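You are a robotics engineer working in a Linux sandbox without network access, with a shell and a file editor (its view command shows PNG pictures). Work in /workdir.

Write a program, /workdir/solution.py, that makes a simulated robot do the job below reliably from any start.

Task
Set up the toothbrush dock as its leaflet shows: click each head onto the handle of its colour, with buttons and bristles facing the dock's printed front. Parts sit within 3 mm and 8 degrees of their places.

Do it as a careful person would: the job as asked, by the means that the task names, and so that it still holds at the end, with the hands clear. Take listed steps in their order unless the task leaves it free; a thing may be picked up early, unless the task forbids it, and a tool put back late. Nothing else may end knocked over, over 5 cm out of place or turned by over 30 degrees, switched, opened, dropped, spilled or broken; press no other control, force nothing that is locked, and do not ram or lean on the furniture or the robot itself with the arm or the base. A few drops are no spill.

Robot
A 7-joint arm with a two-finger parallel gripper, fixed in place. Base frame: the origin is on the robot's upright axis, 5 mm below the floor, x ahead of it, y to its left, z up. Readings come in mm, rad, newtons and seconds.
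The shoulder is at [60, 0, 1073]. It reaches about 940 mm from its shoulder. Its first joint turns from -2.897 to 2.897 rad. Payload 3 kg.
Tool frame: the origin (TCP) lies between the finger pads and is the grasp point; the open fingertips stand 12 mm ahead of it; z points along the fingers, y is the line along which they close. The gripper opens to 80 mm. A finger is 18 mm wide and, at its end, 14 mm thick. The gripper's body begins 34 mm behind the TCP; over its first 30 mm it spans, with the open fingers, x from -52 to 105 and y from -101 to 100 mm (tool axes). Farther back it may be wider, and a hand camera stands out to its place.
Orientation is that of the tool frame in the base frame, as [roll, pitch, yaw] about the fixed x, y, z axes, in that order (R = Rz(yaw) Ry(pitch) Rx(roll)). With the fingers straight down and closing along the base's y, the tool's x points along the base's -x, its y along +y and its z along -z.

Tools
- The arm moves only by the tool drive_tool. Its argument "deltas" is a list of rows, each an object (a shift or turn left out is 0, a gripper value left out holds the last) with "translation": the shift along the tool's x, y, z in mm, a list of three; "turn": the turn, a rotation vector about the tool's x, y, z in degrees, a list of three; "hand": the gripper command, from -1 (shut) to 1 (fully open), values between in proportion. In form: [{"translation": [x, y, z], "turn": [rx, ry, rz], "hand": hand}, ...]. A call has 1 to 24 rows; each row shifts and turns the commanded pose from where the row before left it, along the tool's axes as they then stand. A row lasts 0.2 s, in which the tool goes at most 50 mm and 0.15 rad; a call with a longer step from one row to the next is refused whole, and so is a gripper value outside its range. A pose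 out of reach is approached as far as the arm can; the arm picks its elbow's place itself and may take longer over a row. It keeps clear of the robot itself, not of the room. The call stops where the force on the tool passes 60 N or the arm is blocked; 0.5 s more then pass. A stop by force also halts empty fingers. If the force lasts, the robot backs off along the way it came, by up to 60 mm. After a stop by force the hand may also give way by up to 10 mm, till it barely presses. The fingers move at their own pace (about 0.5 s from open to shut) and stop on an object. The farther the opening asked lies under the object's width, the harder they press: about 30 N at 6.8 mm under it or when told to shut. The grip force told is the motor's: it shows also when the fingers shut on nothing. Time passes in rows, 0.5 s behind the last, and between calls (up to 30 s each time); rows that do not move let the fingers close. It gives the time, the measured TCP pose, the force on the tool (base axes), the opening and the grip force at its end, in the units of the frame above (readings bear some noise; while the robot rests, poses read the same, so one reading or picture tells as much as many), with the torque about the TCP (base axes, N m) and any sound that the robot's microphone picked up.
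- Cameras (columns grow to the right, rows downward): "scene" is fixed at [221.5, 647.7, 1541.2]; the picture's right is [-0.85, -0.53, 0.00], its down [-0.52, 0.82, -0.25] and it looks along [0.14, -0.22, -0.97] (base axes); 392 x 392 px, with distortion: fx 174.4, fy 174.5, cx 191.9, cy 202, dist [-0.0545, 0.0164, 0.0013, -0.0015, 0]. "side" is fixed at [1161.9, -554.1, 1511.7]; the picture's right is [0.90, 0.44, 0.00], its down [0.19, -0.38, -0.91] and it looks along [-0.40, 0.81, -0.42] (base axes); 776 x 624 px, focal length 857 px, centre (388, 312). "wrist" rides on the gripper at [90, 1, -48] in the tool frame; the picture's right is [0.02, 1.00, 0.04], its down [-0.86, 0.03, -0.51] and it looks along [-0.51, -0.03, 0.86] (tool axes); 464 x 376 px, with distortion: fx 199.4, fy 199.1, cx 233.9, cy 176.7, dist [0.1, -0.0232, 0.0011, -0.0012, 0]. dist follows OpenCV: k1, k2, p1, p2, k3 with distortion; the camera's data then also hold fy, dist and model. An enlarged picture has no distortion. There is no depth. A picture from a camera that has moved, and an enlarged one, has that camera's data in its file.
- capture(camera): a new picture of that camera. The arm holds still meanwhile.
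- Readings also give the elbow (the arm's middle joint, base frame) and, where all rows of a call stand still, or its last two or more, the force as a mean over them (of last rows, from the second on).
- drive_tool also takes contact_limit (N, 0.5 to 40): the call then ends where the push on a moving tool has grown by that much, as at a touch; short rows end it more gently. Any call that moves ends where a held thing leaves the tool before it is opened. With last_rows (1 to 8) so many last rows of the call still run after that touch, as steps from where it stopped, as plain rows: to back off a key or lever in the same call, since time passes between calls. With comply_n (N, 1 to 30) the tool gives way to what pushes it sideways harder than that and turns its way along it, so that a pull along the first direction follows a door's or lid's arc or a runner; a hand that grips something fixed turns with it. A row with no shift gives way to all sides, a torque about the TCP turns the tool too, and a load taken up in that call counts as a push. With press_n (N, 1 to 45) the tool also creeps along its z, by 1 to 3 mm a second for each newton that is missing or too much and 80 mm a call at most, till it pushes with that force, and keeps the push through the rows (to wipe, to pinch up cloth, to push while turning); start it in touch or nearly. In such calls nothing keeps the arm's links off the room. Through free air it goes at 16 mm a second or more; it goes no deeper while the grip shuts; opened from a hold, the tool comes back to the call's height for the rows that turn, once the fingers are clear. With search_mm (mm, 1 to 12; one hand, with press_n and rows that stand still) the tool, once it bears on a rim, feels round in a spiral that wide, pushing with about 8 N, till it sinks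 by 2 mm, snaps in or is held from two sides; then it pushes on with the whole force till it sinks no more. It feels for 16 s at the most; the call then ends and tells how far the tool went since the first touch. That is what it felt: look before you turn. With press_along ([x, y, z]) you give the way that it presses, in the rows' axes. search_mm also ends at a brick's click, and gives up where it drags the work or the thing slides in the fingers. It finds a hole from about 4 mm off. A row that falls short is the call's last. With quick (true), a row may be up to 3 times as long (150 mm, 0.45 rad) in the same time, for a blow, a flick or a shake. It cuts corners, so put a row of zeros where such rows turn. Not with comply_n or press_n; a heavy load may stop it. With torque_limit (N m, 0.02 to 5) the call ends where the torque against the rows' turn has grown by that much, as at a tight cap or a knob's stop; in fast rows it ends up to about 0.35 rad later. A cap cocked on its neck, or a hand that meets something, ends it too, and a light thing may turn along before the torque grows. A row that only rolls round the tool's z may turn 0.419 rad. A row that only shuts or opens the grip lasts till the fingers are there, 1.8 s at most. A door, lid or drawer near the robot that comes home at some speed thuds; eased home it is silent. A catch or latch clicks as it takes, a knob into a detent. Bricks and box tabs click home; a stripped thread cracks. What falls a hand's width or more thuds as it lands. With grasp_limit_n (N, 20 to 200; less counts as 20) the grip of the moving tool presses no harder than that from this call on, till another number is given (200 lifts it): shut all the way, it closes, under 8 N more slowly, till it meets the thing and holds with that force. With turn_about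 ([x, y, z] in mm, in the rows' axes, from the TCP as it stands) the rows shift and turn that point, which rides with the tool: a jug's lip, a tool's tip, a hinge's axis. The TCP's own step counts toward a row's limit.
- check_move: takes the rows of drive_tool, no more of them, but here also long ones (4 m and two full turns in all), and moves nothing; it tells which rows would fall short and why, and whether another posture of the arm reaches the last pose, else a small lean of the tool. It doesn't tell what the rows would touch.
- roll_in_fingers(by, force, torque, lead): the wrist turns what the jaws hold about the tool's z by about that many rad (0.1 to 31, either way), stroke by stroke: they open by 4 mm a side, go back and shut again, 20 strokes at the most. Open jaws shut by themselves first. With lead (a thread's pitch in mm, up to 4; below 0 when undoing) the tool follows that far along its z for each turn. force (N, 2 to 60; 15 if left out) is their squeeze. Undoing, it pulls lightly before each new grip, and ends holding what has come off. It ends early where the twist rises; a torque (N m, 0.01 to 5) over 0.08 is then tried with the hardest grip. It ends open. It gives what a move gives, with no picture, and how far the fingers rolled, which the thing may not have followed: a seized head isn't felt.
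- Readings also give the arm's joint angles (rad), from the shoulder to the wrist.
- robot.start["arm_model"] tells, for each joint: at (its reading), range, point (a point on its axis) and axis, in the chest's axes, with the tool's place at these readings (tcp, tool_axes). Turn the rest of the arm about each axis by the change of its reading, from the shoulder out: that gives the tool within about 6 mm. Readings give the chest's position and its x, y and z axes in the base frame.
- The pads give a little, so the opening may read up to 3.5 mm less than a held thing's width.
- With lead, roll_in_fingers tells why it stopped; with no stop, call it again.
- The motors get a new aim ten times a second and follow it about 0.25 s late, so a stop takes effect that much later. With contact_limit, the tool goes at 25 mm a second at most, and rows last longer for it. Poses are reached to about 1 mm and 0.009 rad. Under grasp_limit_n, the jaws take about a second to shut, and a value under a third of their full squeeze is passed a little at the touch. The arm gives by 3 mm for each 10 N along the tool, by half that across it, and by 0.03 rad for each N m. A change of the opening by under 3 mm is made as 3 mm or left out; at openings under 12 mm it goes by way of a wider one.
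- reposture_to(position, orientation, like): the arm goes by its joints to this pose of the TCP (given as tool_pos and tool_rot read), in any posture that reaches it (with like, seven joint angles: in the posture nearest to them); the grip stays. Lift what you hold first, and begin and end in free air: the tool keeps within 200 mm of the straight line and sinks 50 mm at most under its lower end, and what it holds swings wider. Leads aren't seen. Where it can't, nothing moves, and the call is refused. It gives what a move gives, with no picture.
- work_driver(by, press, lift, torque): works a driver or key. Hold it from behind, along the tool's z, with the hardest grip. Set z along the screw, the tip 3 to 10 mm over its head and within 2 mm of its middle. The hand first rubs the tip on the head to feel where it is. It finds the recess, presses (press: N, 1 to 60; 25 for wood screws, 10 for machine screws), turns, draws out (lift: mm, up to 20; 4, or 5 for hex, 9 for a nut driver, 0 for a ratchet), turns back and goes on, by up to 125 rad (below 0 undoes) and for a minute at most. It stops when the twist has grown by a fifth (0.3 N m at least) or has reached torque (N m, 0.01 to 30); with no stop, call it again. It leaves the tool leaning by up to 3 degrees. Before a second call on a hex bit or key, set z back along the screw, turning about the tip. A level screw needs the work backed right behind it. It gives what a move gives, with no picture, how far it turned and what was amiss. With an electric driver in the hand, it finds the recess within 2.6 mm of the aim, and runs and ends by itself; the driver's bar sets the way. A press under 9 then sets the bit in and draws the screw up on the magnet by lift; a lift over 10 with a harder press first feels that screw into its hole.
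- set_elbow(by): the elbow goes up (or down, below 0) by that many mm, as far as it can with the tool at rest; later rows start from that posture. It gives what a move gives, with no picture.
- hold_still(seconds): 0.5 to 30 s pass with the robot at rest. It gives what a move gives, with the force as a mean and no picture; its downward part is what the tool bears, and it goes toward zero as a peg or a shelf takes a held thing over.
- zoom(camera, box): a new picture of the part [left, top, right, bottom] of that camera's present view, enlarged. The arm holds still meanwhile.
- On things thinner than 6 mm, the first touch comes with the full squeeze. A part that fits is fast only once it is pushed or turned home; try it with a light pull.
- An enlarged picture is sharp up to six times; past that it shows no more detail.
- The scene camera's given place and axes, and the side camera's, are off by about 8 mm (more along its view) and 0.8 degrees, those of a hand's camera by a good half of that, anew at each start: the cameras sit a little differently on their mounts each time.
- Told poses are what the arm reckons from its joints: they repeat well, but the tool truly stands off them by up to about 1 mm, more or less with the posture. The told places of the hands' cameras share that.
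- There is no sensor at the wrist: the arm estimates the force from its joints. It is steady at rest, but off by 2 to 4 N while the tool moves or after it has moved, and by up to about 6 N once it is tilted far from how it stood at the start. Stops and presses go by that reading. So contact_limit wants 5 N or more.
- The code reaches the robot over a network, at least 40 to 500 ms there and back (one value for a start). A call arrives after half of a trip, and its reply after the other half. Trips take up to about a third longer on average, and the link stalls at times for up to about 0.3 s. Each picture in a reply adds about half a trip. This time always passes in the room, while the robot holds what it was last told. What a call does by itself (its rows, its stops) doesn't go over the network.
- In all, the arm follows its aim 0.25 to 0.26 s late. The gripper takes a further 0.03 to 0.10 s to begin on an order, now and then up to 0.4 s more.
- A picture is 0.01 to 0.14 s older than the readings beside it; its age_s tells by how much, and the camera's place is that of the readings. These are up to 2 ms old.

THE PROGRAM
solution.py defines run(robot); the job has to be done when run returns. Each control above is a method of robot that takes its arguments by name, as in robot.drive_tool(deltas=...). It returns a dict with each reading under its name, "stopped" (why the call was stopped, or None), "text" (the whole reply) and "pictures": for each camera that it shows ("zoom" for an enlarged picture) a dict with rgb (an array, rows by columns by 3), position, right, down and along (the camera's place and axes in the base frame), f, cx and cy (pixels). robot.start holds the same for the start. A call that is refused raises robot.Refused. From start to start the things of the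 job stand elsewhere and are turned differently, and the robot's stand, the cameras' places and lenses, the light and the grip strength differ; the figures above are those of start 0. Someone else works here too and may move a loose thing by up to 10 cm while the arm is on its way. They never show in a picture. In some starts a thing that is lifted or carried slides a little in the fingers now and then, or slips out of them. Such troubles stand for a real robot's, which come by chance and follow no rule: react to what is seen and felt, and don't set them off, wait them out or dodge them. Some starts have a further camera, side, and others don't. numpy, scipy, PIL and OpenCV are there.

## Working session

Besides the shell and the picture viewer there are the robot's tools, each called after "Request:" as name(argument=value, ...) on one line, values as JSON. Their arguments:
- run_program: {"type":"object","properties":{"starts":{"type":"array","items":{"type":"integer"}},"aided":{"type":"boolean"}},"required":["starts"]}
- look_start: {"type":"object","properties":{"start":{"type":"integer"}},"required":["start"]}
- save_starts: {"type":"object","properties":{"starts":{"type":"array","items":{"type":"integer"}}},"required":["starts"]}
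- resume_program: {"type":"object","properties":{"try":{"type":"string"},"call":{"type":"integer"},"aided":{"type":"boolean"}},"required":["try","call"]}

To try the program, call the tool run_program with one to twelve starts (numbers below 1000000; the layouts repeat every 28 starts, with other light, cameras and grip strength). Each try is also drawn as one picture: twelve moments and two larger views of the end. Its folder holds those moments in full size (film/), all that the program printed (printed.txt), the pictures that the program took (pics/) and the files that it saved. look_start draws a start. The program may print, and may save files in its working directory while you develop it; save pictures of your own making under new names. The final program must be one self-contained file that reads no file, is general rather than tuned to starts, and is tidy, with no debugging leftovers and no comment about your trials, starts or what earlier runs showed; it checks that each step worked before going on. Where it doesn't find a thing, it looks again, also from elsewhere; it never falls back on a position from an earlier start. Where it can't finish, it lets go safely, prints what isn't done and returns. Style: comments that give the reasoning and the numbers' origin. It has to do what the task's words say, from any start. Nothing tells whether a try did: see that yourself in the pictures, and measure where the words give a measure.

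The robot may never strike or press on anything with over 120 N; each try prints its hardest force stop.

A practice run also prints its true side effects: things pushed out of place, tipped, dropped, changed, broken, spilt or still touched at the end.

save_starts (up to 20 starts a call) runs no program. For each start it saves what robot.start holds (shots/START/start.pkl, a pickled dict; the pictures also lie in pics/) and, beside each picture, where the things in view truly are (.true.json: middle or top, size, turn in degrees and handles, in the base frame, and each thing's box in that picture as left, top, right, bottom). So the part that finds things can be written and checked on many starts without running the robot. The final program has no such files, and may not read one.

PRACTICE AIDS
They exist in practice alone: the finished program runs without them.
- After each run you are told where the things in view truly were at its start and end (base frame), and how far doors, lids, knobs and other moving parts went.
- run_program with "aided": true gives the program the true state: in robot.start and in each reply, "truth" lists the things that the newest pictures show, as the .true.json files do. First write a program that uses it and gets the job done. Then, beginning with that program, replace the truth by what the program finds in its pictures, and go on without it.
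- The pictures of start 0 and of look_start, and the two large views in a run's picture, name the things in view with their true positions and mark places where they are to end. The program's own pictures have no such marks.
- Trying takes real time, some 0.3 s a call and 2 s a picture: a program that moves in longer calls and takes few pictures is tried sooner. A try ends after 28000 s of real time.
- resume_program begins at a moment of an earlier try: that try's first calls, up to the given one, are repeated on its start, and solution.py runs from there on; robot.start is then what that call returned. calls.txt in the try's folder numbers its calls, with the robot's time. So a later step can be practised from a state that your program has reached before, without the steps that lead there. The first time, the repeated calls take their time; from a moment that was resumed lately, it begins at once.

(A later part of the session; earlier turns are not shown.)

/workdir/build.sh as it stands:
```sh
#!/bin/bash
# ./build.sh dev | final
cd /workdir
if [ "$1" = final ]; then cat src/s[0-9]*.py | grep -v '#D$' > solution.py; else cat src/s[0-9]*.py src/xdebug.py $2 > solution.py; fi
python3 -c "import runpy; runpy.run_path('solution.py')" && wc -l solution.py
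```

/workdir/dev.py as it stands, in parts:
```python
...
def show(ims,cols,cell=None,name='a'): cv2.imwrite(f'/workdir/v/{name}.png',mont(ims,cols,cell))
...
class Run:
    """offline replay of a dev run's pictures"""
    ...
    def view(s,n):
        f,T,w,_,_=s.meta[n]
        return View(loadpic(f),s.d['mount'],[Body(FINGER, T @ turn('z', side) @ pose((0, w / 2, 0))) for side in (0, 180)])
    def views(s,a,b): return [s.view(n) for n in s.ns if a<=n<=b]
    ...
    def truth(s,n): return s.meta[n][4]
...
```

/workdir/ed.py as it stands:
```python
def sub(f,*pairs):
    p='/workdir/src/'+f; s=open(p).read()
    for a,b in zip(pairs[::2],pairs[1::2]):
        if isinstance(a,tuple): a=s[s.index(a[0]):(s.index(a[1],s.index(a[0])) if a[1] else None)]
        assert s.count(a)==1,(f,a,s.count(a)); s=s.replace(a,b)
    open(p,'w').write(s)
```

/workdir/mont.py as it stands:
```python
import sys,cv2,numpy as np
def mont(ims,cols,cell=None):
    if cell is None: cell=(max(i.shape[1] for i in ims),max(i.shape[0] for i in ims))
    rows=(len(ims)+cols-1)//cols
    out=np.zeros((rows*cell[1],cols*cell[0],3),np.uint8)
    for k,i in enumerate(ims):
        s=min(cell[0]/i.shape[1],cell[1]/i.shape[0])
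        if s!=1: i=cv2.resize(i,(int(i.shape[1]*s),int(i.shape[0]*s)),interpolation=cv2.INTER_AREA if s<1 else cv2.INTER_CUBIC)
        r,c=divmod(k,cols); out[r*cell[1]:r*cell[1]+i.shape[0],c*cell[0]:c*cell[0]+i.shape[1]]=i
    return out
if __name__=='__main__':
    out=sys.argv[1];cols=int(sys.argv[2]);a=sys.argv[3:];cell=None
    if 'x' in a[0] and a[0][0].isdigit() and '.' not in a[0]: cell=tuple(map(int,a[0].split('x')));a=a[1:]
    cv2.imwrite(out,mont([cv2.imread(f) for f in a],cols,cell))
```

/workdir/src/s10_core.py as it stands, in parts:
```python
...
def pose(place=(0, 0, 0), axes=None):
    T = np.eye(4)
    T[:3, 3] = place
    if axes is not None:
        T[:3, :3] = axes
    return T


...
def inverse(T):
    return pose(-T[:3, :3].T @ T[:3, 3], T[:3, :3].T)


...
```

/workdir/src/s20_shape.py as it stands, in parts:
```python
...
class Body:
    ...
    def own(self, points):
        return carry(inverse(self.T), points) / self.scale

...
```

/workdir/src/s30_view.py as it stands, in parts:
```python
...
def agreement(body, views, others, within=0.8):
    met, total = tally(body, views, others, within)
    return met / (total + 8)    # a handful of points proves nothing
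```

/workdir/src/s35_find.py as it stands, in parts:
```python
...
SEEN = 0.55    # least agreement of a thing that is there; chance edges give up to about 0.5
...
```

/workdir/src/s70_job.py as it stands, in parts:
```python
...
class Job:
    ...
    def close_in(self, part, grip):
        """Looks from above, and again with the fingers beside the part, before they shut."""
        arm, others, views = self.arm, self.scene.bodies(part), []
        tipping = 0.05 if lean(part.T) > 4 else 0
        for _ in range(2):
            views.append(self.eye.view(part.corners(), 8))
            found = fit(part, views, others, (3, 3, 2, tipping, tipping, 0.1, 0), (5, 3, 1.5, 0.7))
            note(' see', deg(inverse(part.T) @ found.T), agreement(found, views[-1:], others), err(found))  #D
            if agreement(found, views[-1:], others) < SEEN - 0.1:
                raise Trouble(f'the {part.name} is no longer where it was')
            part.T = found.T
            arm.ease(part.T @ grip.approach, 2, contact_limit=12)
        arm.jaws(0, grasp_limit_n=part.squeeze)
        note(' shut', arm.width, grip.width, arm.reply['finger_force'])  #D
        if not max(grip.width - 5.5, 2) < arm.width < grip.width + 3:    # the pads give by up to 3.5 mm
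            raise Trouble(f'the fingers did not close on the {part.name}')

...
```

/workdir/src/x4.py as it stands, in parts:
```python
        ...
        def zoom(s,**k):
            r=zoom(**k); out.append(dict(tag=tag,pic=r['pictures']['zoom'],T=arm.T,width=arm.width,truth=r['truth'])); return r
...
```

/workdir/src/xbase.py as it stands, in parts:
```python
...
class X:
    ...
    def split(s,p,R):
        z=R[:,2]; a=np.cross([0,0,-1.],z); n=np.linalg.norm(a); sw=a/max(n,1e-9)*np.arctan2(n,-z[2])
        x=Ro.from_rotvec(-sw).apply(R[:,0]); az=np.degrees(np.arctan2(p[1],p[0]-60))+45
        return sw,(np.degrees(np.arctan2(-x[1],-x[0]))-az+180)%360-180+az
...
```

View /workdir/v/a.png

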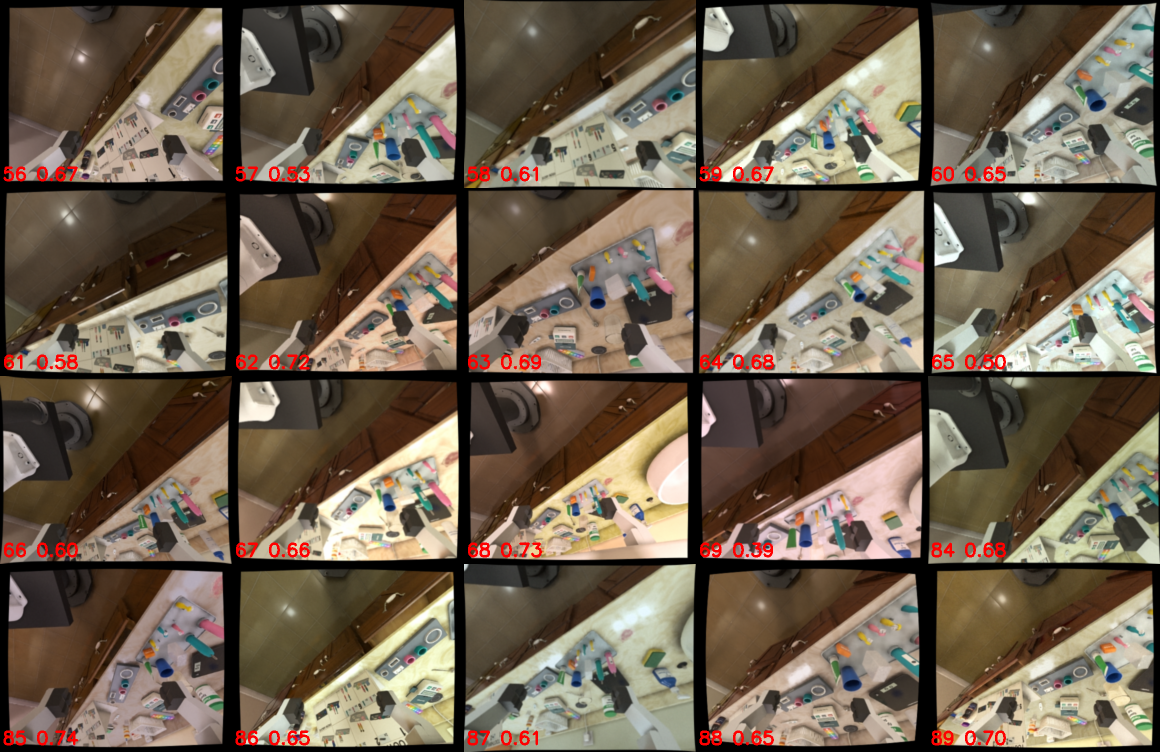

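```bash
cd /workdir && python3 - <<'E'
exec(open('ed.py').read())
sub('s70_job.py',
"            if agreement(found, views[-1:], others) < SEEN - 0.1:","            if agreement(found, views, others) < SEEN - 0.1:")
E
./build.sh dev
```

```text
1844 solution.py
```

Request:
run_program(starts=[68,69,84,67,34], aided=true)

```text
start 68: the program ran to its end; ended at 1234 s after 452 calls; force stops 0; side effects: none; picture: runs/019_start68/film.png
truly, at the start (base frame, mm): toothbrush dock middle [687.0, 283.0, 838.0], turned -40.0 degrees; teal toothbrush handle middle [471.0, 657.0, 888.0], turned -57.0 degrees; pink toothbrush handle middle [433.0, 704.0, 888.0], turned -99.0 degrees; yellow brush head middle [370.0, 648.0, 851.0], turned 166.0 degrees; yellow brush head middle [415.0, 587.0, 851.0], turned -76.0 degrees; clear brush cover middle [511.0, 603.0, 859.0], turned 108.0 degrees; floss box middle [454.0, 513.0, 840.0], turned 121.0 degrees; toothpaste tube middle [491.0, 480.0, 873.0], turned 24.0 degrees; rinse cup middle [539.0, 524.0, 854.0], turned -42.0 degrees; teal brush head middle [383.0, 622.0, 851.0], turned 26.0 degrees; pink brush head middle [431.0, 562.0, 851.0], turned -121.0 degrees
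truly, at the end (base frame, mm): toothbrush dock middle [687.0, 283.0, 838.0], turned -40.0 degrees; teal toothbrush handle middle [471.0, 657.0, 888.0], turned -57.0 degrees; pink toothbrush handle middle [433.0, 704.0, 888.0], turned -99.0 degrees; yellow brush head middle [766.0, 245.0, 874.0], turned -41.0 degrees; yellow brush head middle [748.0, 260.0, 874.0], turned -40.0 degrees; clear brush cover middle [448.0, 597.0, 835.0], turned 112.0 degrees; floss box middle [454.0, 513.0, 840.0], turned 121.0 degrees; toothpaste tube middle [491.0, 480.0, 873.0], turned 24.0 degrees; rinse cup middle [539.0, 524.0, 854.0], turned -42.0 degrees; teal brush head middle [383.0, 622.0, 851.0], turned 26.0 degrees; pink brush head middle [388.0, 549.0, 829.0], turned -45.0 degrees; next name key middle [850.0, 373.0, 860.0], slid to -0.0 (shut 0.0, open 2.0); printer power key middle [830.0, 400.0, 860.0], slid to -0.0 (shut 0.0, open 2.0); print key middle [871.0, 346.0, 860.0], slid to -0.0 (shut 0.0, open 2.0); label printer middle [906.0, 393.0, 837.0], turned -53.0 degrees; tape cover middle [929.0, 433.0, 859.0], turned to -0.0 degrees (shut 0.0, open 115.0)
truly, parts that move: printer power key slides from 0 (shut) to 2 (open) mm: -0 at the start, -0 to -0 on the way, -0 at the end; next name key slides from 0 (shut) to 2 (open) mm: -0 at the start, -0 to -0 on the way, -0 at the end; print key slides from 0 (shut) to 2 (open) mm: -0 at the start, -0 to -0 on the way, -0 at the end; left drawer slides from 0 (shut) to 340 (open) mm: 0 at the start, 0 to 0 on the way, 0 at the end; tape cover turns from 0 (shut) to 115 (open) degrees: -0 at the start, -0 to -0 on the way, -0 at the end; scale tare button slides from 0 (shut) to 2 (open) mm: -0 at the start, -0 to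 -0 on the way, -0 at the end; soap dispenser pump slides from 0 (shut) to 13 (open) mm: -0 at the start, -0 to -0 on the way, -0 at the end; antacid flip lid turns from 0 (shut) to 165 (open) degrees: -0 at the start, -0 to -0 on the way, -0 at the end
Stopped: there is no free way to move the cover.
Not done: the cover has not been seen in its place.
Not done: the toothpaste tube has not been seen in its place.
Not done: the floss box has not been seen in its place.
Not done: the cup has not been seen in its place.
Not done: the teal handle has not been seen in its place.
Not done: the pink handle has not been seen in its place.
Not done: the teal head has not been seen in its place.
Not done: the pink head has not been seen in its place.

start 69: the program ran to its end; ended at 1174 s after 565 calls; force stops 0; side effects: none; picture: runs/019_start69/film.png
truly, at the start (base frame, mm): toothbrush dock middle [662.0, 174.0, 844.0], turned -42.0 degrees; teal toothbrush handle middle [482.0, 542.0, 901.0], turned 105.0 degrees; pink toothbrush handle middle [442.0, 597.0, 901.0], turned -165.0 degrees; yellow brush head middle [334.0, 550.0, 859.0], turned 180.0 degrees; yellow brush head middle [426.0, 451.0, 859.0], turned -139.0 degrees; clear brush cover middle [503.0, 473.0, 868.0], turned 10.0 degrees; floss box middle [444.0, 376.0, 847.0], turned -42.0 degrees; toothpaste tube middle [496.0, 346.0, 884.0], turned 99.0 degrees; rinse cup middle [543.0, 404.0, 863.0], turned -163.0 degrees; teal brush head middle [393.0, 480.0, 859.0], turned -67.0 degrees; pink brush head middle [354.0, 495.0, 859.0], turned -10.0 degrees
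truly, at the end (base frame, mm): toothbrush dock middle [662.0, 174.0, 844.0], turned -42.0 degrees; teal toothbrush handle middle [633.0, 213.0, 918.0], turned -39.0 degrees; pink toothbrush handle middle [676.0, 174.0, 918.0], turned -40.0 degrees; yellow brush head middle [748.0, 130.0, 885.0], turned -43.0 degrees; yellow brush head middle [728.0, 147.0, 885.0], turned -42.0 degrees; clear brush cover middle [739.0, 140.0, 885.0], turned -43.0 degrees; floss box middle [687.0, 104.0, 865.0], turned -42.0 degrees; toothpaste tube middle [747.0, 66.0, 901.0], turned -41.0 degrees; rinse cup middle [573.0, 254.0, 880.0], turned -154.0 degrees; teal brush head middle [632.0, 213.0, 1007.0], turned -42.0 degrees; pink brush head middle [676.0, 174.0, 1007.0], turned -42.0 degrees; printer power key middle [895.0, 269.0, 864.0], slid to -0.0 (shut 0.0, open 2.0); next name key middle [918.0, 244.0, 864.0], slid to -0.0 (shut 0.0, open 2.0); print key middle [940.0, 219.0, 864.0], slid to -0.0 (shut 0.0, open 2.0); teaspoon middle [802.0, 381.0, 826.0], turned -6.0 degrees; tumbler middle [707.0, 470.0, 869.0], turned -83.0 degrees
truly, parts that move: left drawer slides from 0 (shut) to 340 (open) mm: 42.2 at the start, 42.2 to 42.2 on the way, 42.2 at the end; printer power key slides from 0 (shut) to 2 (open) mm: -0 at the start, -0 to -0 on the way, -0 at the end; next name key slides from 0 (shut) to 2 (open) mm: -0 at the start, -0 to -0 on the way, -0 at the end; print key slides from 0 (shut) to 2 (open) mm: -0 at the start, -0 to -0 on the way, -0 at the end; scale tare button slides from 0 (shut) to 2 (open) mm: -0 at the start, -0 to -0 on the way, -0 at the end

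start 84: the program ran to its end; ended at 995 s after 523 calls; force stops 0; side effects: none; picture: runs/019_start84/film.png
truly, at the start (base frame, mm): toothbrush dock middle [547.0, 575.0, 848.0], turned -23.0 degrees; teal toothbrush handle middle [221.0, 792.0, 900.0], turned 99.0 degrees; pink toothbrush handle middle [167.0, 825.0, 900.0], turned -94.0 degrees; yellow brush head middle [121.0, 747.0, 862.0], turned 176.0 degrees; yellow brush head middle [138.0, 694.0, 862.0], turned 27.0 degrees; clear brush cover middle [287.0, 740.0, 870.0], turned 31.0 degrees; floss box middle [260.0, 645.0, 851.0], turned -146.0 degrees; toothpaste tube middle [304.0, 629.0, 885.0], turned -149.0 degrees; rinse cup middle [356.0, 718.0, 865.0], turned -54.0 degrees; teal brush head middle [193.0, 669.0, 862.0], turned -119.0 degrees; pink brush head middle [189.0, 705.0, 862.0], turned -80.0 degrees
truly, at the end (base frame, mm): toothbrush dock middle [547.0, 575.0, 848.0], turned -23.0 degrees; teal toothbrush handle middle [510.0, 601.0, 916.0], turned -23.0 degrees; pink toothbrush handle middle [560.0, 579.0, 916.0], turned -28.0 degrees; yellow brush head middle [636.0, 561.0, 886.0], turned -26.0 degrees; yellow brush head middle [614.0, 570.0, 886.0], turned -26.0 degrees; clear brush cover middle [626.0, 567.0, 886.0], turned -23.0 degrees; floss box middle [590.0, 520.0, 867.0], turned 157.0 degrees; toothpaste tube middle [654.0, 504.0, 900.0], turned -23.0 degrees; rinse cup middle [445.0, 619.0, 881.0], turned 63.0 degrees; teal brush head middle [509.0, 600.0, 999.0], turned -24.0 degrees; pink brush head middle [560.0, 579.0, 999.0], turned -24.0 degrees; printer power key middle [646.0, 678.0, 869.0], slid to -0.0 (shut 0.0, open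 2.0); next name key middle [680.0, 678.0, 869.0], slid to -0.0 (shut 0.0, open 2.0); print key middle [714.0, 677.0, 869.0], slid to -0.0 (shut 0.0, open 2.0); label printer middle [699.0, 733.0, 847.0], turned -1.0 degrees; tumbler middle [497.0, 785.0, 875.0], turned -45.0 degrees
truly, parts that move: printer power key slides from 0 (shut) to 2 (open) mm: -0 at the start, -0 to -0 on the way, -0 at the end; next name key slides from 0 (shut) to 2 (open) mm: -0 at the start, -0 to -0 on the way, -0 at the end; print key slides from 0 (shut) to 2 (open) mm: -0 at the start, -0 to -0 on the way, -0 at the end; left drawer slides from 0 (shut) to 340 (open) mm: 53.8 at the start, 53.8 to 53.8 on the way, 53.8 at the end; scale tare button slides from 0 (shut) to 2 (open) mm: -0 at the start, -0 to -0 on the way, -0 at the end; tape cover turns from 0 (shut) to 115 (open) degrees: -0 at the start, -0 to -0 on the way, -0 at the end; thermometer key slides from 0 (shut) to 1 (open) mm: -0 at the start, -0 to -0 on the way, -0 at the end; soap dispenser pump slides from 0 (shut) to 13 (open) mm: -0 at the start, -0 to -0 on the way, -0 at the end

start 67: the program ran to its end; ended at 742 s after 441 calls; force stops 0; side effects: none; picture: runs/019_start67/film.png
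truly, at the start (base frame, mm): toothbrush dock middle [563.0, 342.0, 832.0], turned -29.0 degrees; teal toothbrush handle middle [390.0, 645.0, 881.0], turned -72.0 degrees; pink toothbrush handle middle [359.0, 695.0, 881.0], turned -123.0 degrees; yellow brush head middle [350.0, 553.0, 845.0], turned -128.0 degrees; yellow brush head middle [307.0, 617.0, 845.0], turned 4.0 degrees; clear brush cover middle [403.0, 584.0, 852.0], turned -63.0 degrees; floss box middle [350.0, 512.0, 834.0], turned -50.0 degrees; toothpaste tube middle [390.0, 472.0, 866.0], turned 0.0 degrees; rinse cup middle [463.0, 531.0, 847.0], turned 126.0 degrees; teal brush head middle [295.0, 584.0, 845.0], turned -71.0 degrees; pink brush head middle [259.0, 631.0, 845.0], turned 148.0 degrees; toothbrush tray middle [372.0, 586.0, 819.0], turned -58.0 degrees
truly, at the end (base frame, mm): toothbrush dock middle [563.0, 342.0, 832.0], turned -29.0 degrees; teal toothbrush handle middle [530.0, 370.0, 896.0], turned -27.0 degrees; pink toothbrush handle middle [575.0, 345.0, 896.0], turned -27.0 degrees; yellow brush head middle [645.0, 320.0, 867.0], turned -29.0 degrees; yellow brush head middle [626.0, 332.0, 867.0], turned -29.0 degrees; clear brush cover middle [635.0, 327.0, 867.0], turned -28.0 degrees; floss box middle [599.0, 287.0, 849.0], turned -29.0 degrees; toothpaste tube middle [657.0, 266.0, 881.0], turned 150.0 degrees; rinse cup middle [473.0, 392.0, 862.0], turned 153.0 degrees; teal brush head middle [530.0, 370.0, 974.0], turned -28.0 degrees; pink brush head middle [575.0, 345.0, 974.0], turned -31.0 degrees; printer power key middle [809.0, 432.0, 854.0], slid to -0.0 (shut 0.0, open 2.0); tumbler middle [597.0, 586.0, 855.0], turned -58.0 degrees; next name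 key middle [843.0, 433.0, 854.0], slid to -0.0 (shut 0.0, open 2.0); print key middle [877.0, 435.0, 854.0], slid to -0.0 (shut 0.0, open 2.0); teaspoon middle [701.0, 566.0, 817.0], turned 40.0 degrees
truly, parts that move: printer power key slides from 0 (shut) to 2 (open) mm: -0 at the start, -0 to -0 on the way, -0 at the end; next name key slides from 0 (shut) to 2 (open) mm: -0 at the start, -0 to -0 on the way, -0 at the end; left drawer slides from 0 (shut) to 340 (open) mm: 0 at the start, 0 to 0 on the way, 0 at the end; scale tare button slides from 0 (shut) to 2 (open) mm: -0 at the start, -0 to -0 on the way, -0 at the end; soap dispenser pump slides from 0 (shut) to 13 (open) mm: -0 at the start, -0 to -0 on the way, -0 at the end; print key slides from 0 (shut) to 2 (open) mm: -0 at the start, -0 to -0 on the way, -0 at the end; thermometer key slides from 0 (shut) to 1 (open) mm: -0 at the start, -0 to -0 on the way, -0 at the end

start 34: the program ran to its end; ended at 1181 s after 564 calls; force stops 0; side effects: none; picture: runs/019_start34/film.png
truly, at the start (base frame, mm): toothbrush dock middle [500.0, 417.0, 847.0], turned -38.0 degrees; teal toothbrush handle middle [215.0, 687.0, 898.0], turned 15.0 degrees; pink toothbrush handle middle [167.0, 723.0, 898.0], turned -104.0 degrees; yellow brush head middle [123.0, 649.0, 861.0], turned 152.0 degrees; yellow brush head middle [144.0, 595.0, 861.0], turned -94.0 degrees; clear brush cover middle [263.0, 650.0, 868.0], turned 140.0 degrees; floss box middle [228.0, 552.0, 850.0], turned -111.0 degrees; toothpaste tube middle [278.0, 520.0, 882.0], turned 19.0 degrees; rinse cup middle [311.0, 585.0, 863.0], turned 171.0 degrees; teal brush head middle [213.0, 585.0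, 861.0], turned -134.0 degrees; pink brush head middle [151.0, 624.0, 861.0], turned 16.0 degrees
truly, at the end (base frame, mm): toothbrush dock middle [500.0, 417.0, 847.0], turned -38.0 degrees; teal toothbrush handle middle [472.0, 451.0, 913.0], turned -38.0 degrees; pink toothbrush handle middle [559.0, 485.0, 859.0], turned -40.0 degrees; yellow brush head middle [580.0, 382.0, 884.0], turned -41.0 degrees; yellow brush head middle [562.0, 396.0, 884.0], turned -38.0 degrees; clear brush cover middle [571.0, 390.0, 883.0], turned 142.0 degrees; floss box middle [527.0, 356.0, 865.0], turned 141.0 degrees; toothpaste tube middle [583.0, 325.0, 898.0], turned 141.0 degrees; rinse cup middle [417.0, 484.0, 879.0], turned 157.0 degrees; teal brush head middle [472.0, 451.0, 993.0], turned -39.0 degrees; pink brush head middle [607.0, 545.0, 837.0], turned -40.0 degrees; print key middle [665.0, 559.0, 869.0], slid to -0.0 (shut 0.0, open 2.0); next name key middle [645.0, 587.0, 869.0], slid to -0.0 (shut 0.0, open 2.0); printer power key middle [626.0, 615.0, 869.0], slid to -0.0 (shut 0.0, open 2.0); tumbler middle [480.0, 679.0, 874.0], turned -61.0 degrees; label printer middle [702.0, 604.0, 847.0], turned -56.0 degrees
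truly, parts that move: print key slides from 0 (shut) to 2 (open) mm: -0 at the start, -0 to -0 on the way, -0 at the end; next name key slides from 0 (shut) to 2 (open) mm: -0 at the start, -0 to -0 on the way, -0 at the end; printer power key slides from 0 (shut) to 2 (open) mm: -0 at the start, -0 to -0 on the way, -0 at the end; left drawer slides from 0 (shut) to 340 (open) mm: 0 at the start, 0 to 0 on the way, 0 at the end; scale tare button slides from 0 (shut) to 2 (open) mm: -0 at the start, -0 to -0 on the way, -0 at the end; tape cover turns from 0 (shut) to 115 (open) degrees: -0 at the start, -0 to -0 on the way, -0 at the end
Stopped: the pink head is clicked on, but does not sit true.
Not done: the pink head has not been seen in its place.
```

```bash
cd /workdir && python3 jd.py 019 115 | grep -v "no free way"; echo; tail -42 runs/019_start34/log.txt | cut -c1-140 | head -32
```

```text
019_start34 worst 222.3 107 ['pink toothbrush handle 97.0 107', 'pink brush head 222.3 105'] snaps 2 564 Stopped: the pink head is clicked on, but does not sit true.|Not done:
     451 !! None ['heard: thud']
     453 MOVED pink toothbrush handle 97.58 [513.0 418.0 913.0] [559.0 485.0 859.0] -40.00 107 tcp [435.4 403.9 1104.4]
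     453 MOVED pink brush head 239.34 [514.0 419.0 1018.0] [607.0 545.0 837.0] -40.00 105 tcp [435.4 403.9 1104.4]
     455 TROUBLE the pink head was not found
     481 fallen! pink head 5 0.56 err -4.7 -3.8 0.9 yaw 125 tilt 105/105
     525 fallen! pink head 5 0.37 err 15.0 70.0 32.1 yaw -85 tilt 27/105
     547 fallen! pink head 5 0.93 err 0.6 0.9 -0.1 yaw -0 tilt 105/105
     547 TROUBLE the pink head is clicked on, but does not sit true
     553 TROUBLE the pink head is clicked on, but does not sit true
019_start67 worst 1.5 2 [] snaps 2 441 
     68 fallen! left yellow head 5 1.34 err 0.7 0.6 -0.0 yaw 4 tilt 0/0
     198 TROUBLE a move ended early (stopped in row 7: the held thing left the tool; the commanded pose is now the measu
     201 MOVED pink brush head 50.02 [431.0 562.0 851.0] [388.0 549.0 829.0] -45.00 83 tcp [646.6 273.0 1064.5]
     205 TROUBLE the cover slipped out of the fingers
     232 fallen! cover 5 0.48 err 388.1 -195.2 15.4 yaw 14 tilt 27/90
     252 fallen! cover 5 0.51 err 54.8 56.6 34.2 yaw 86 tilt 103/90
     272 fallen! cover 5 0.43 err 2.2 83.2 42.2 yaw 7 tilt 89/90
     306 fallen! cover 5 0.58 err 384.5 -216.2 15.0 yaw -64 tilt 90/90
     326 fallen! cover 4 0.49 err 442.6 -165.1 19.0 yaw 22 tilt 107/90
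     344 fallen! cover 4 0.31 err 541.6 -769.5 39.5 yaw 20 tilt 41/90
019_start69 worst 1.3 3 [] snaps 2 565 
     70 fallen! cover 5 0.35 err 11.2 -94.4 7.7 yaw 27 tilt 48/0
     103 fallen! cover 5 0.36 err 66.4 -204.3 -14.7 yaw -88 tilt 48/0
     126 fallen! cover 5 0.38 err -63.7 123.6 13.9 yaw -55 tilt 72/0
019_start84 worst 1.9 5 [] snaps 2 523 
     87 MOVED yellow brush head 8.83 [517.0 549.0 885.0] [515.0 544.0 878.0] -21.00 0 tcp [516.2 547.1 951.0]
     89 TROUBLE the right yellow head is no longer where it was

439    push 6.10 12.10 10.48 [0.6 0.4]
440    push 3.10 11.40 14.83 [0.7 0.2]
441    push 0.10 5.30 10.42 [0.6 0.1]
442    push -2.90 5.10 15.93 [1.4 0.8]
443    push -5.90 5.00 20.27 [1.4 1.5]
444    push -8.90 4.70 23.40 [1.4 1.0]
445    push -11.90 4.00 27.91 [1.5 1.7]
446    push -14.90 3.70 31.26 [2.3 1.7]
447 !! None ['heard: snap']
447    push -17.90 -1.00 29.94 [2.1 2.0]
451 !! None ['heard: thud']
453 MOVED pink toothbrush handle 97.58 [513.0 418.0 913.0] [559.0 485.0 859.0] -40.00 107 tcp [435.4 403.9 1104.4]
453 MOVED pink brush head 239.34 [514.0 419.0 1018.0] [607.0 545.0 837.0] -40.00 105 tcp [435.4 403.9 1104.4]
455 inspect teal head 2 1.08 0.73 0.15 err -0.2 -0.0 1.2 yaw 1 tilt 0/0
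455 inspect pink head 2 0.23 1.02 0.49 err -93.3 -127.3 156.2 yaw 2 tilt 0/105
455 TROUBLE the pink head was not found
460 dock anew 0.75 [500.5 417.6 825.5]
460  review pink handle 0.36 360.83
471 found pink head 3 0.50 err -89.6 -102.4 39.5 yaw 10 tilt 0/105
471 fallen? pink head 0.80 err -7.5 -8.4 5.4 yaw 132 tilt 114/105
481 fallen! pink head 5 0.56 err -4.7 -3.8 0.9 yaw 125 tilt 105/105
494 found pink head 3 0.00 None
494 fallen? pink head 0.00 None
505 found pink head 3 0.00 None
505 fallen? pink head 0.00 None
517 found pink head 3 0.32 err 9.2 72.6 23.8 yaw -16 tilt 0/105
517 fallen? pink head 1.09 err 17.7 68.9 36.8 yaw 163 tilt 49/105
525 fallen! pink head 5 0.37 err 15.0 70.0 32.1 yaw -85 tilt 27/105
537 found pink head 3 0.46 err -94.3 -101.6 39.6 yaw -65 tilt 0/105
537 fallen? pink head 0.75 err -4.9 -4.4 2.8 yaw 42 tilt 108/105
547 fallen! pink head 5 0.93 err 0.6 0.9 -0.1 yaw -0 tilt 105/105
547 TROUBLE the pink head is clicked on, but does not sit true
```

```bash
cd /workdir && grep -E "^4(2[0-9]|3[0-8]) " runs/019_start34/log.txt | grep -v push | cut -c1-140; sed -n '447,453p' runs/019_start34/calls.txt | cut -c1-200; cat > /tmp/a.py <<'E'
exec(open('/workdir/dev.py').read())
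r=Run('019_start34')
for n,q,p,rot,el,w in r.d['q']:
    if 446<=n<=453: T=pose(p,Rotation.from_euler('xyz',rot).as_matrix()); print(n,r.dock.own(p),'z',(inverse(r.dock.T)@T)[:3,2],'x',(inverse(r.dock.T)@T)[:3,0],w,np.array(q))
E
python3 /tmp/a.py
```

```text
422  shut 11.80 12.28 23.40
426  held [0.4 0.1 0.1 -0.5 -0.4 -0.1] 0.91 err -0.2 0.9 0.9 yaw -1 tilt 1/2 11.80 24.10
427  base [-0.1 -0.0 0.0 -0.1 0.0 -0.0] 0.88
429  held [0.6 0.1 0.2 -0.5 -0.5 -0.1] 0.92 err -0.1 0.2 0.6 yaw -2 tilt 0/1 11.80 23.90
430  base [-0.0 0.1 0.0 -0.0 0.1 -0.0] 0.87
447 870.4 s drive_tool
448 872.3 s drive_tool
449 873.9 s drive_tool
450 876.6 s drive_tool
451 882.3 s drive_tool
452 885.5 s drive_tool
453 885.9 s zoom
446 [ 11.25   9.94 208.09] z [-0.01  0.03 -1.  ] x [ 1.    0.   -0.01] 11.5 [ 0.91  0.24 -0.18  1.89  0.07  0.99 -1.77]
447 [ 10.9   10.06 203.19] z [-0.01  0.03 -1.  ] x [ 1.    0.   -0.01] 11.5 [ 0.91  0.25 -0.18  1.89  0.07  0.98 -1.77]
448 [ 10.37   7.37 203.29] z [-0.01  0.02 -1.  ] x [ 1.    0.   -0.01] 11.5 [ 0.9   0.24 -0.17  1.89  0.06  0.99 -1.77]
449 [ 10.22   7.39 203.29] z [-0.01  0.01 -1.  ] x [ 1.    0.   -0.01] 19.6 [ 0.9   0.25 -0.17  1.88  0.06  1.01 -1.77]
450 [ 10.24   7.54 250.62] z [-0.01  0.01 -1.  ] x [ 1.    0.   -0.01] 19.6 [ 0.9   0.2  -0.17  1.82  0.05  1.11 -1.76]
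451 [-27.57 -34.52 291.29] z [ 0.15  0.19 -0.97] x [-0.03 -0.98 -0.2 ] 19.6 [ 0.95 -0.06 -0.12  2.11 -0.19  0.9   0.08]
452 [-44.33 -53.3  290.77] z [ 0.22  0.26 -0.94] x [-0.6  -0.72 -0.34] 19.6 [ 1.04 -0.14 -0.16  2.23 -0.33  0.8   0.87]
```

```bash
cd /workdir && ls runs/019_start34/film runs/019_start34 | head -40; cat > /tmp/a.py <<'E'
exec(open('/workdir/dev.py').read())
r=Run('019_start34')
for n in (426,429,430,453):
    print(n,[(t['name'][:9],r.dock.own(t['centre']).round(1),t['tilt'],t['yaw']) for t in r.truth(n) if 'pink' in t['name']])
show([np.uint8(r.view(n).rgb[...,::-1]) for n in (427,429,430,453,460,543)if n in r.ns],3,(340,276))
E
python3 /tmp/a.py
```

```text
runs/019_start34:
calls.txt
data.pkl
film
film.png
log.txt
pics
printed.txt
solution.py

runs/019_start34/film:
00_0s.png
01_46s.png
02_84s.png
03_127s.png
04_202s.png
05_283s.png
06_404s.png
07_554s.png
08_763s.png
09_891s.png
10_1045s.png
11_1181s.png
426 [('pink toot', array([ 9.8,  8.5, 91.2]), 0, -38.0), ('pink brus', array([ 10.8,  10.7, 219.5]), 2, -37.0)]
429 [('pink toot', array([ 9.8,  8.5, 91.2]), 0, -38.0), ('pink brus', array([ 10. ,  10. , 200.7]), 1, -37.0)]
430 [('pink toot', array([ 9.8,  8.5, 91.2]), 0, -38.0), ('pink brus', array([ 10. ,  10. , 200.7]), 1, -37.0)]
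453 [('pink toot', array([ 3.9, 93.1, 34.9]), 107, -40.0), ('pink brus', array([  4.1, 173.2,  12. ]), 105, -40.0)]
```

View /workdir/v/a.png

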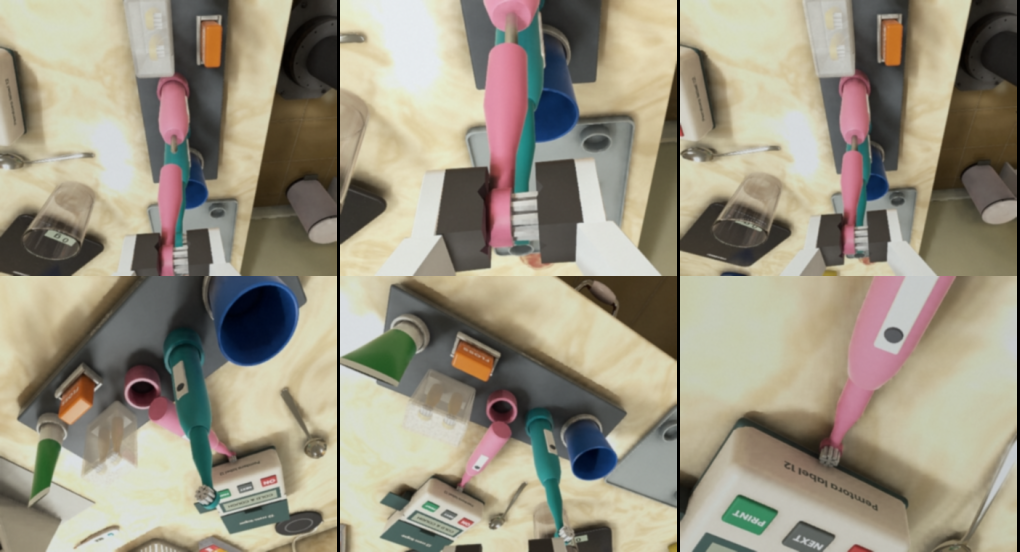

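```bash
cd /workdir && cat > solution.py <<'E'
import numpy as np
def run(robot):
    def look(tag):
        r=robot.capture(camera='wrist'); r2=robot.capture(camera='scene')
        print(tag,round(r['t'],1),np.round(r['tool_pos'],1),r['width'],np.round(r['force'],1),[(t['centre'],t['tilt']) for t in r2['truth'] if 'pink' in t['name']],[l for l in r['text'].split('\n')+r2['text'].split('\n') if 'heard' in l])
    look('start')
    robot.hold_still(seconds=2); look('wait')
E
```

```text
(no output)
```

Request:
resume_program(try="019_start34", call=450, aided=true)

```text
start 34: the program crashed; ended at 878 s after 2 calls; force stops 0; side effects: none; picture: runs/020_start34/film.png
truly, at the start (base frame, mm): toothbrush dock middle [500.0, 417.0, 847.0], turned -38.0 degrees; teal toothbrush handle middle [215.0, 687.0, 898.0], turned 15.0 degrees; pink toothbrush handle middle [167.0, 723.0, 898.0], turned -104.0 degrees; yellow brush head middle [123.0, 649.0, 861.0], turned 152.0 degrees; yellow brush head middle [144.0, 595.0, 861.0], turned -94.0 degrees; clear brush cover middle [263.0, 650.0, 868.0], turned 140.0 degrees; floss box middle [228.0, 552.0, 850.0], turned -111.0 degrees; toothpaste tube middle [278.0, 520.0, 882.0], turned 19.0 degrees; rinse cup middle [311.0, 585.0, 863.0], turned 171.0 degrees; teal brush head middle [213.0, 585.0, 861.0], turned -134.0 degrees; pink brush head middle [151.0, 624.0, 861.0], turned 16.0 degrees
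truly, at the end (base frame, mm): toothbrush dock middle [500.0, 417.0, 847.0], turned -38.0 degrees; teal toothbrush handle middle [472.0, 451.0, 913.0], turned -38.0 degrees; pink toothbrush handle middle [559.0, 485.0, 859.0], turned -40.0 degrees; yellow brush head middle [580.0, 382.0, 884.0], turned -41.0 degrees; yellow brush head middle [562.0, 396.0, 884.0], turned -38.0 degrees; clear brush cover middle [571.0, 390.0, 883.0], turned 142.0 degrees; floss box middle [527.0, 356.0, 865.0], turned 141.0 degrees; toothpaste tube middle [583.0, 325.0, 898.0], turned 141.0 degrees; rinse cup middle [417.0, 484.0, 879.0], turned 157.0 degrees; teal brush head middle [472.0, 451.0, 993.0], turned -39.0 degrees; pink brush head middle [607.0, 545.0, 837.0], turned -40.0 degrees; print key middle [665.0, 559.0, 869.0], slid to -0.0 (shut 0.0, open 2.0); next name key middle [645.0, 587.0, 869.0], slid to -0.0 (shut 0.0, open 2.0); printer power key middle [626.0, 615.0, 869.0], slid to -0.0 (shut 0.0, open 2.0); tumbler middle [480.0, 679.0, 874.0], turned -61.0 degrees; teaspoon middle [557.0, 642.0, 832.0], turned 50.0 degrees
truly, parts that move: print key slides from 0 (shut) to 2 (open) mm: -0 at the start, -0 to -0 on the way, -0 at the end; next name key slides from 0 (shut) to 2 (open) mm: -0 at the start, -0 to -0 on the way, -0 at the end; printer power key slides from 0 (shut) to 2 (open) mm: -0 at the start, -0 to -0 on the way, -0 at the end; left drawer slides from 0 (shut) to 340 (open) mm: 0 at the start, 0 to 0 on the way, 0 at the end; scale tare button slides from 0 (shut) to 2 (open) mm: -0 at the start, -0 to -0 on the way, -0 at the end; tape cover turns from 0 (shut) to 115 (open) degrees: -0 at the start, -0 to -0 on the way, -0 at the end
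Traceback (most recent call last):
  File "solution.py", line 6, in run
    look('start')
    ~~~~^^^^^^^^^
  File "solution.py", line 5, in look
    print(tag,round(r['t'],1),np.round(r['tool_pos'],1),r['width'],np.round(r['force'],1),[(t['centre'],t['tilt']) for t in r2['truth'] if 'pink' in t['name']],[l for l in r['text'].split('\n')+r2['text'].split('\n') if 'heard' in l])
                    ~^^^^^
KeyError: 't'
```

```bash
cd /workdir && cat > solution.py <<'E'
import numpy as np
def run(robot):
    def look(tag,r):
        z=robot.zoom(camera='wrist',box=[134,150,334,376])
        print(tag,np.round(r['tool_pos'],1),r['width'],np.round(r['force'],1),[(t['centre'],t['tilt']) for t in z['truth'] if 'pink' in t['name']],[l for l in r['text'].split('\n') if 'heard' in l])
    look('start',robot.start)
    look('wait',robot.hold_still(seconds=0.5))
    for k in range(6): look('up',robot.drive_tool(deltas=[{'translation':[0,0,-7]}],contact_limit=15))
E
```

```text
(no output)
```

Request:
resume_program(try="019_start34", call=449, aided=true)

```text
start 34: the program ran to its end; ended at 887 s after 15 calls; force stops 0; side effects: none; picture: runs/021_start34/film.png
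truly, at the start (base frame, mm): toothbrush dock middle [500.0, 417.0, 847.0], turned -38.0 degrees; teal toothbrush handle middle [215.0, 687.0, 898.0], turned 15.0 degrees; pink toothbrush handle middle [167.0, 723.0, 898.0], turned -104.0 degrees; yellow brush head middle [123.0, 649.0, 861.0], turned 152.0 degrees; yellow brush head middle [144.0, 595.0, 861.0], turned -94.0 degrees; clear brush cover middle [263.0, 650.0, 868.0], turned 140.0 degrees; floss box middle [228.0, 552.0, 850.0], turned -111.0 degrees; toothpaste tube middle [278.0, 520.0, 882.0], turned 19.0 degrees; rinse cup middle [311.0, 585.0, 863.0], turned 171.0 degrees; teal brush head middle [213.0, 585.0, 861.0], turned -134.0 degrees; pink brush head middle [151.0, 624.0, 861.0], turned 16.0 degrees
truly, at the end (base frame, mm): toothbrush dock middle [500.0, 417.0, 847.0], turned -38.0 degrees; teal toothbrush handle middle [472.0, 451.0, 913.0], turned -38.0 degrees; pink toothbrush handle middle [513.0, 419.0, 913.0], turned -39.0 degrees; yellow brush head middle [580.0, 382.0, 884.0], turned -41.0 degrees; yellow brush head middle [562.0, 396.0, 884.0], turned -38.0 degrees; clear brush cover middle [571.0, 390.0, 883.0], turned 142.0 degrees; floss box middle [527.0, 356.0, 865.0], turned 141.0 degrees; toothpaste tube middle [583.0, 325.0, 898.0], turned 141.0 degrees; rinse cup middle [417.0, 484.0, 879.0], turned 157.0 degrees; teal brush head middle [472.0, 451.0, 993.0], turned -39.0 degrees; pink brush head middle [513.0, 418.0, 993.0], turned -38.0 degrees; print key middle [665.0, 559.0, 869.0], slid to -0.0 (shut 0.0, open 2.0); next name key middle [645.0, 587.0, 869.0], slid to -0.0 (shut 0.0, open 2.0); printer power key middle [626.0, 615.0, 869.0], slid to -0.0 (shut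 0.0, open 2.0); tumbler middle [480.0, 679.0, 874.0], turned -61.0 degrees; teaspoon middle [557.0, 642.0, 832.0], turned 50.0 degrees
truly, parts that move: print key slides from 0 (shut) to 2 (open) mm: -0 at the start, -0 to -0 on the way, -0 at the end; next name key slides from 0 (shut) to 2 (open) mm: -0 at the start, -0 to -0 on the way, -0 at the end; printer power key slides from 0 (shut) to 2 (open) mm: -0 at the start, -0 to -0 on the way, -0 at the end; left drawer slides from 0 (shut) to 340 (open) mm: 0 at the start, 0 to 0 on the way, 0 at the end; scale tare button slides from 0 (shut) to 2 (open) mm: -0 at the start, -0 to -0 on the way, -0 at the end; tape cover turns from 0 (shut) to 115 (open) degrees: -0 at the start, -0 to -0 on the way, -0 at the end
start [ 512.7  417.1 1020.8] 19.6 [-1.4 -1.1  1.5] [([513.0, 417.0, 913.0], 1), ([512.0, 415.0, 993.0], 0)] []
wait [ 512.8  417.2 1020.8] 19.6 [-1.2 -1.2  1.3] [([513.0, 417.0, 913.0], 1), ([512.0, 415.0, 993.0], 0)] []
up [ 512.6  417.  1027.1] 19.6 [-2.2 -1.4  0.2] [([513.0, 417.0, 920.0], 1), ([512.0, 415.0, 1000.0], 0)] []
up [ 512.5  415.9 1035. ] 19.6 [-1.5 -1.6  0.5] [([513.0, 419.0, 913.0], 0), ([513.0, 419.0, 993.0], 1)] []
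up [ 512.3  416.2 1041.9] 19.6 [-1.5 -2.  -0.1] [([513.0, 419.0, 913.0], 0), ([513.0, 418.0, 993.0], 1)] []
up [ 512.3  416.  1048.6] 19.6 [-2.  -1.8 -0.6] [([513.0, 419.0, 913.0], 0), ([513.0, 418.0, 993.0], 1)] []
up [ 512.   416.2 1055.6] 19.6 [-1.6 -2.7  0.1] [([513.0, 419.0, 913.0], 0), ([513.0, 418.0, 993.0], 1)] []
up [ 513.1  415.4 1063.1] 19.6 [-1.7 -1.9  1.3] [([513.0, 419.0, 913.0], 0), ([513.0, 418.0, 993.0], 1)] []
```

```bash
cd /workdir && cat > /tmp/a.py <<'E'
exec(open('/workdir/dev.py').read())
F=sorted(glob.glob('/workdir/runs/021_start34/pics/*zoom*.png'),key=lambda f:int(os.path.basename(f).split('_')[0]))[-8:]
show([cv2.imread(f) for f in F[1:4]],3,(380,308))
E
python3 /tmp/a.py
```

```text
(no output)
```

View /workdir/v/a.png

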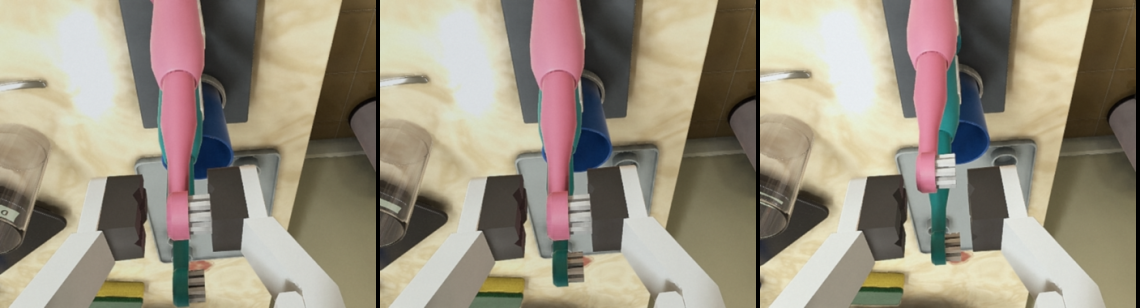

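```bash
cd /workdir && cat > solution.py <<'E'
import numpy as np
def run(robot):
    def look(tag,r):
        z=robot.zoom(camera='wrist',box=[184,230,304,330])
        print(tag,np.round(r['tool_pos'],1),r['width'],np.round(r['force'],1),[(t['centre'],t['tilt'],t['yaw']) for t in z['truth'] if 'pink' in t['name']],[l for l in r['text'].split('\n') if 'heard' in l])
    look('start',robot.start)
    for w in (26,34,42): look('open',robot.drive_tool(deltas=[{'hand':w/40-1},{},{}]))
    look('up',robot.drive_tool(deltas=[{'translation':[0,0,-8]}],contact_limit=15))
E
```

```text
(no output)
```

Request:
resume_program(try="019_start34", call=449, aided=true)

```text
start 34: the program ran to its end; ended at 883 s after 9 calls; force stops 0; side effects: the hand isn't clear of dock head pink; picture: runs/022_start34/film.png
truly, at the start (base frame, mm): toothbrush dock middle [500.0, 417.0, 847.0], turned -38.0 degrees; teal toothbrush handle middle [215.0, 687.0, 898.0], turned 15.0 degrees; pink toothbrush handle middle [167.0, 723.0, 898.0], turned -104.0 degrees; yellow brush head middle [123.0, 649.0, 861.0], turned 152.0 degrees; yellow brush head middle [144.0, 595.0, 861.0], turned -94.0 degrees; clear brush cover middle [263.0, 650.0, 868.0], turned 140.0 degrees; floss box middle [228.0, 552.0, 850.0], turned -111.0 degrees; toothpaste tube middle [278.0, 520.0, 882.0], turned 19.0 degrees; rinse cup middle [311.0, 585.0, 863.0], turned 171.0 degrees; teal brush head middle [213.0, 585.0, 861.0], turned -134.0 degrees; pink brush head middle [151.0, 624.0, 861.0], turned 16.0 degrees
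truly, at the end (base frame, mm): toothbrush dock middle [500.0, 417.0, 847.0], turned -38.0 degrees; teal toothbrush handle middle [472.0, 451.0, 913.0], turned -38.0 degrees; pink toothbrush handle middle [514.0, 418.0, 913.0], turned -39.0 degrees; yellow brush head middle [580.0, 382.0, 884.0], turned -41.0 degrees; yellow brush head middle [562.0, 396.0, 884.0], turned -38.0 degrees; clear brush cover middle [571.0, 390.0, 883.0], turned 142.0 degrees; floss box middle [527.0, 356.0, 865.0], turned 141.0 degrees; toothpaste tube middle [583.0, 325.0, 898.0], turned 141.0 degrees; rinse cup middle [417.0, 484.0, 879.0], turned 157.0 degrees; teal brush head middle [472.0, 451.0, 993.0], turned -39.0 degrees; pink brush head middle [514.0, 418.0, 993.0], turned -38.0 degrees; printer power key middle [626.0, 615.0, 869.0], slid to -0.0 (shut 0.0, open 2.0); tumbler middle [480.0, 679.0, 874.0], turned -61.0 degrees; teaspoon middle [557.0, 642.0, 832.0], turned 50.0 degrees; label printer middle [702.0, 604.0, 847.0], turned -56.0 degrees; tape cover middle [727.0, 643.0, 869.0], turned to -0.0 degrees (shut 0.0, open 115.0)
truly, parts that move: printer power key slides from 0 (shut) to 2 (open) mm: -0 at the start, -0 to -0 on the way, -0 at the end; tape cover turns from 0 (shut) to 115 (open) degrees: -0 at the start, -0 to -0 on the way, -0 at the end
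start [ 512.7  417.1 1020.8] 19.6 [-1.4 -1.1  1.5] [([513.0, 417.0, 913.0], 1, -39.0), ([512.0, 415.0, 993.0], 0, -38.0)] []
open [ 512.8  417.1 1020.8] 26.6 [-1.4 -1.2  1.4] [([514.0, 418.0, 913.0], 0, -39.0), ([514.0, 418.0, 993.0], 1, -38.0)] []
open [ 512.8  417.1 1020.8] 34.4 [-1.5 -1.3  1.5] [([514.0, 418.0, 913.0], 0, -39.0), ([514.0, 418.0, 993.0], 1, -38.0)] []
open [ 512.8  417.2 1020.8] 42.5 [-1.5 -1.3  1.5] [([514.0, 418.0, 913.0], 0, -39.0), ([514.0, 418.0, 993.0], 1, -38.0)] []
up [ 512.5  417.2 1028.3] 42.5 [-2.7 -1.2  0.1] [([514.0, 418.0, 913.0], 0, -39.0), ([514.0, 418.0, 993.0], 1, -38.0)] []
```

```bash
cd /workdir && cat > /tmp/a.py <<'E'
exec(open('/workdir/dev.py').read())
F=sorted(glob.glob('/workdir/runs/022_start34/pics/*zoom*.png'),key=lambda f:int(os.path.basename(f).split('_')[0]))[-5:]
show([cv2.imread(f) for f in F[0:3]],3,(380,308))
E
python3 /tmp/a.py
```

```text
(no output)
```

View /workdir/v/a.png

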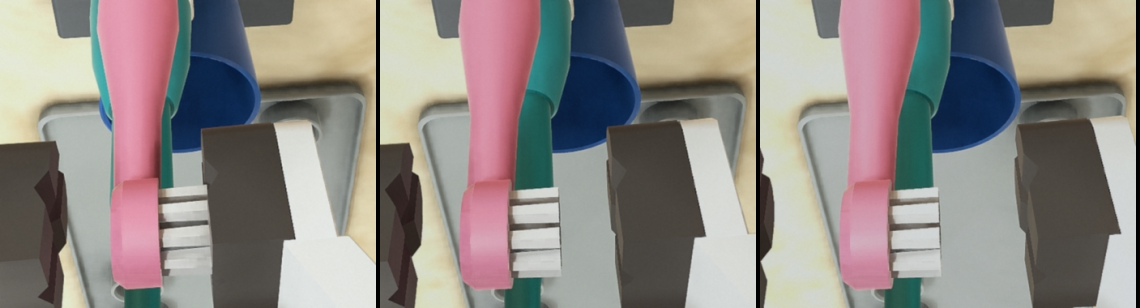

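```bash
cd /workdir && cat > solution.py <<'E'
import numpy as np
def run(robot):
    def look(tag,r):
        z=robot.zoom(camera='wrist',box=[184,230,304,330])
        print(tag,np.round(r['tool_pos'],1),r['width'],np.round(r['force'],1),[(t['centre'],t['tilt'],t['yaw']) for t in z['truth'] if 'pink' in t['name']],[l for l in r['text'].split('\n') if 'heard' in l])
    for k in range(3): look('down',robot.drive_tool(deltas=[{'translation':[0,0,2]},{}]))
    look('up',robot.drive_tool(deltas=[{'translation':[0,0,-12]}],contact_limit=15))
E
grep -E "^(7[5-9]|8[0-9]) " runs/019_start84/log.txt | cut -c1-130
```

```text
75  base [-0.4 -0.3 -0.3 0.0 0.0 -0.0] 0.90
80    push -3.00 -0.23 5.09 [0.5 0.5]
81    push -6.00 -0.23 9.69 [0.5 0.4]
84 plan right yellow head 1 3.30 [0.0 10.0 0.0 -2.9 58.3] [88.0 24.0 28.0] 0.01
87 MOVED yellow brush head 8.83 [517.0 549.0 885.0] [515.0 544.0 878.0] -21.00 0 tcp [516.2 547.1 951.0]
88  see [0.3 -0.2 0.2 0.0 0.0 1.7] 0.22 err 2.6 4.4 -0.8 yaw -1 tilt 0/0
89 TROUBLE the right yellow head is no longer where it was
```

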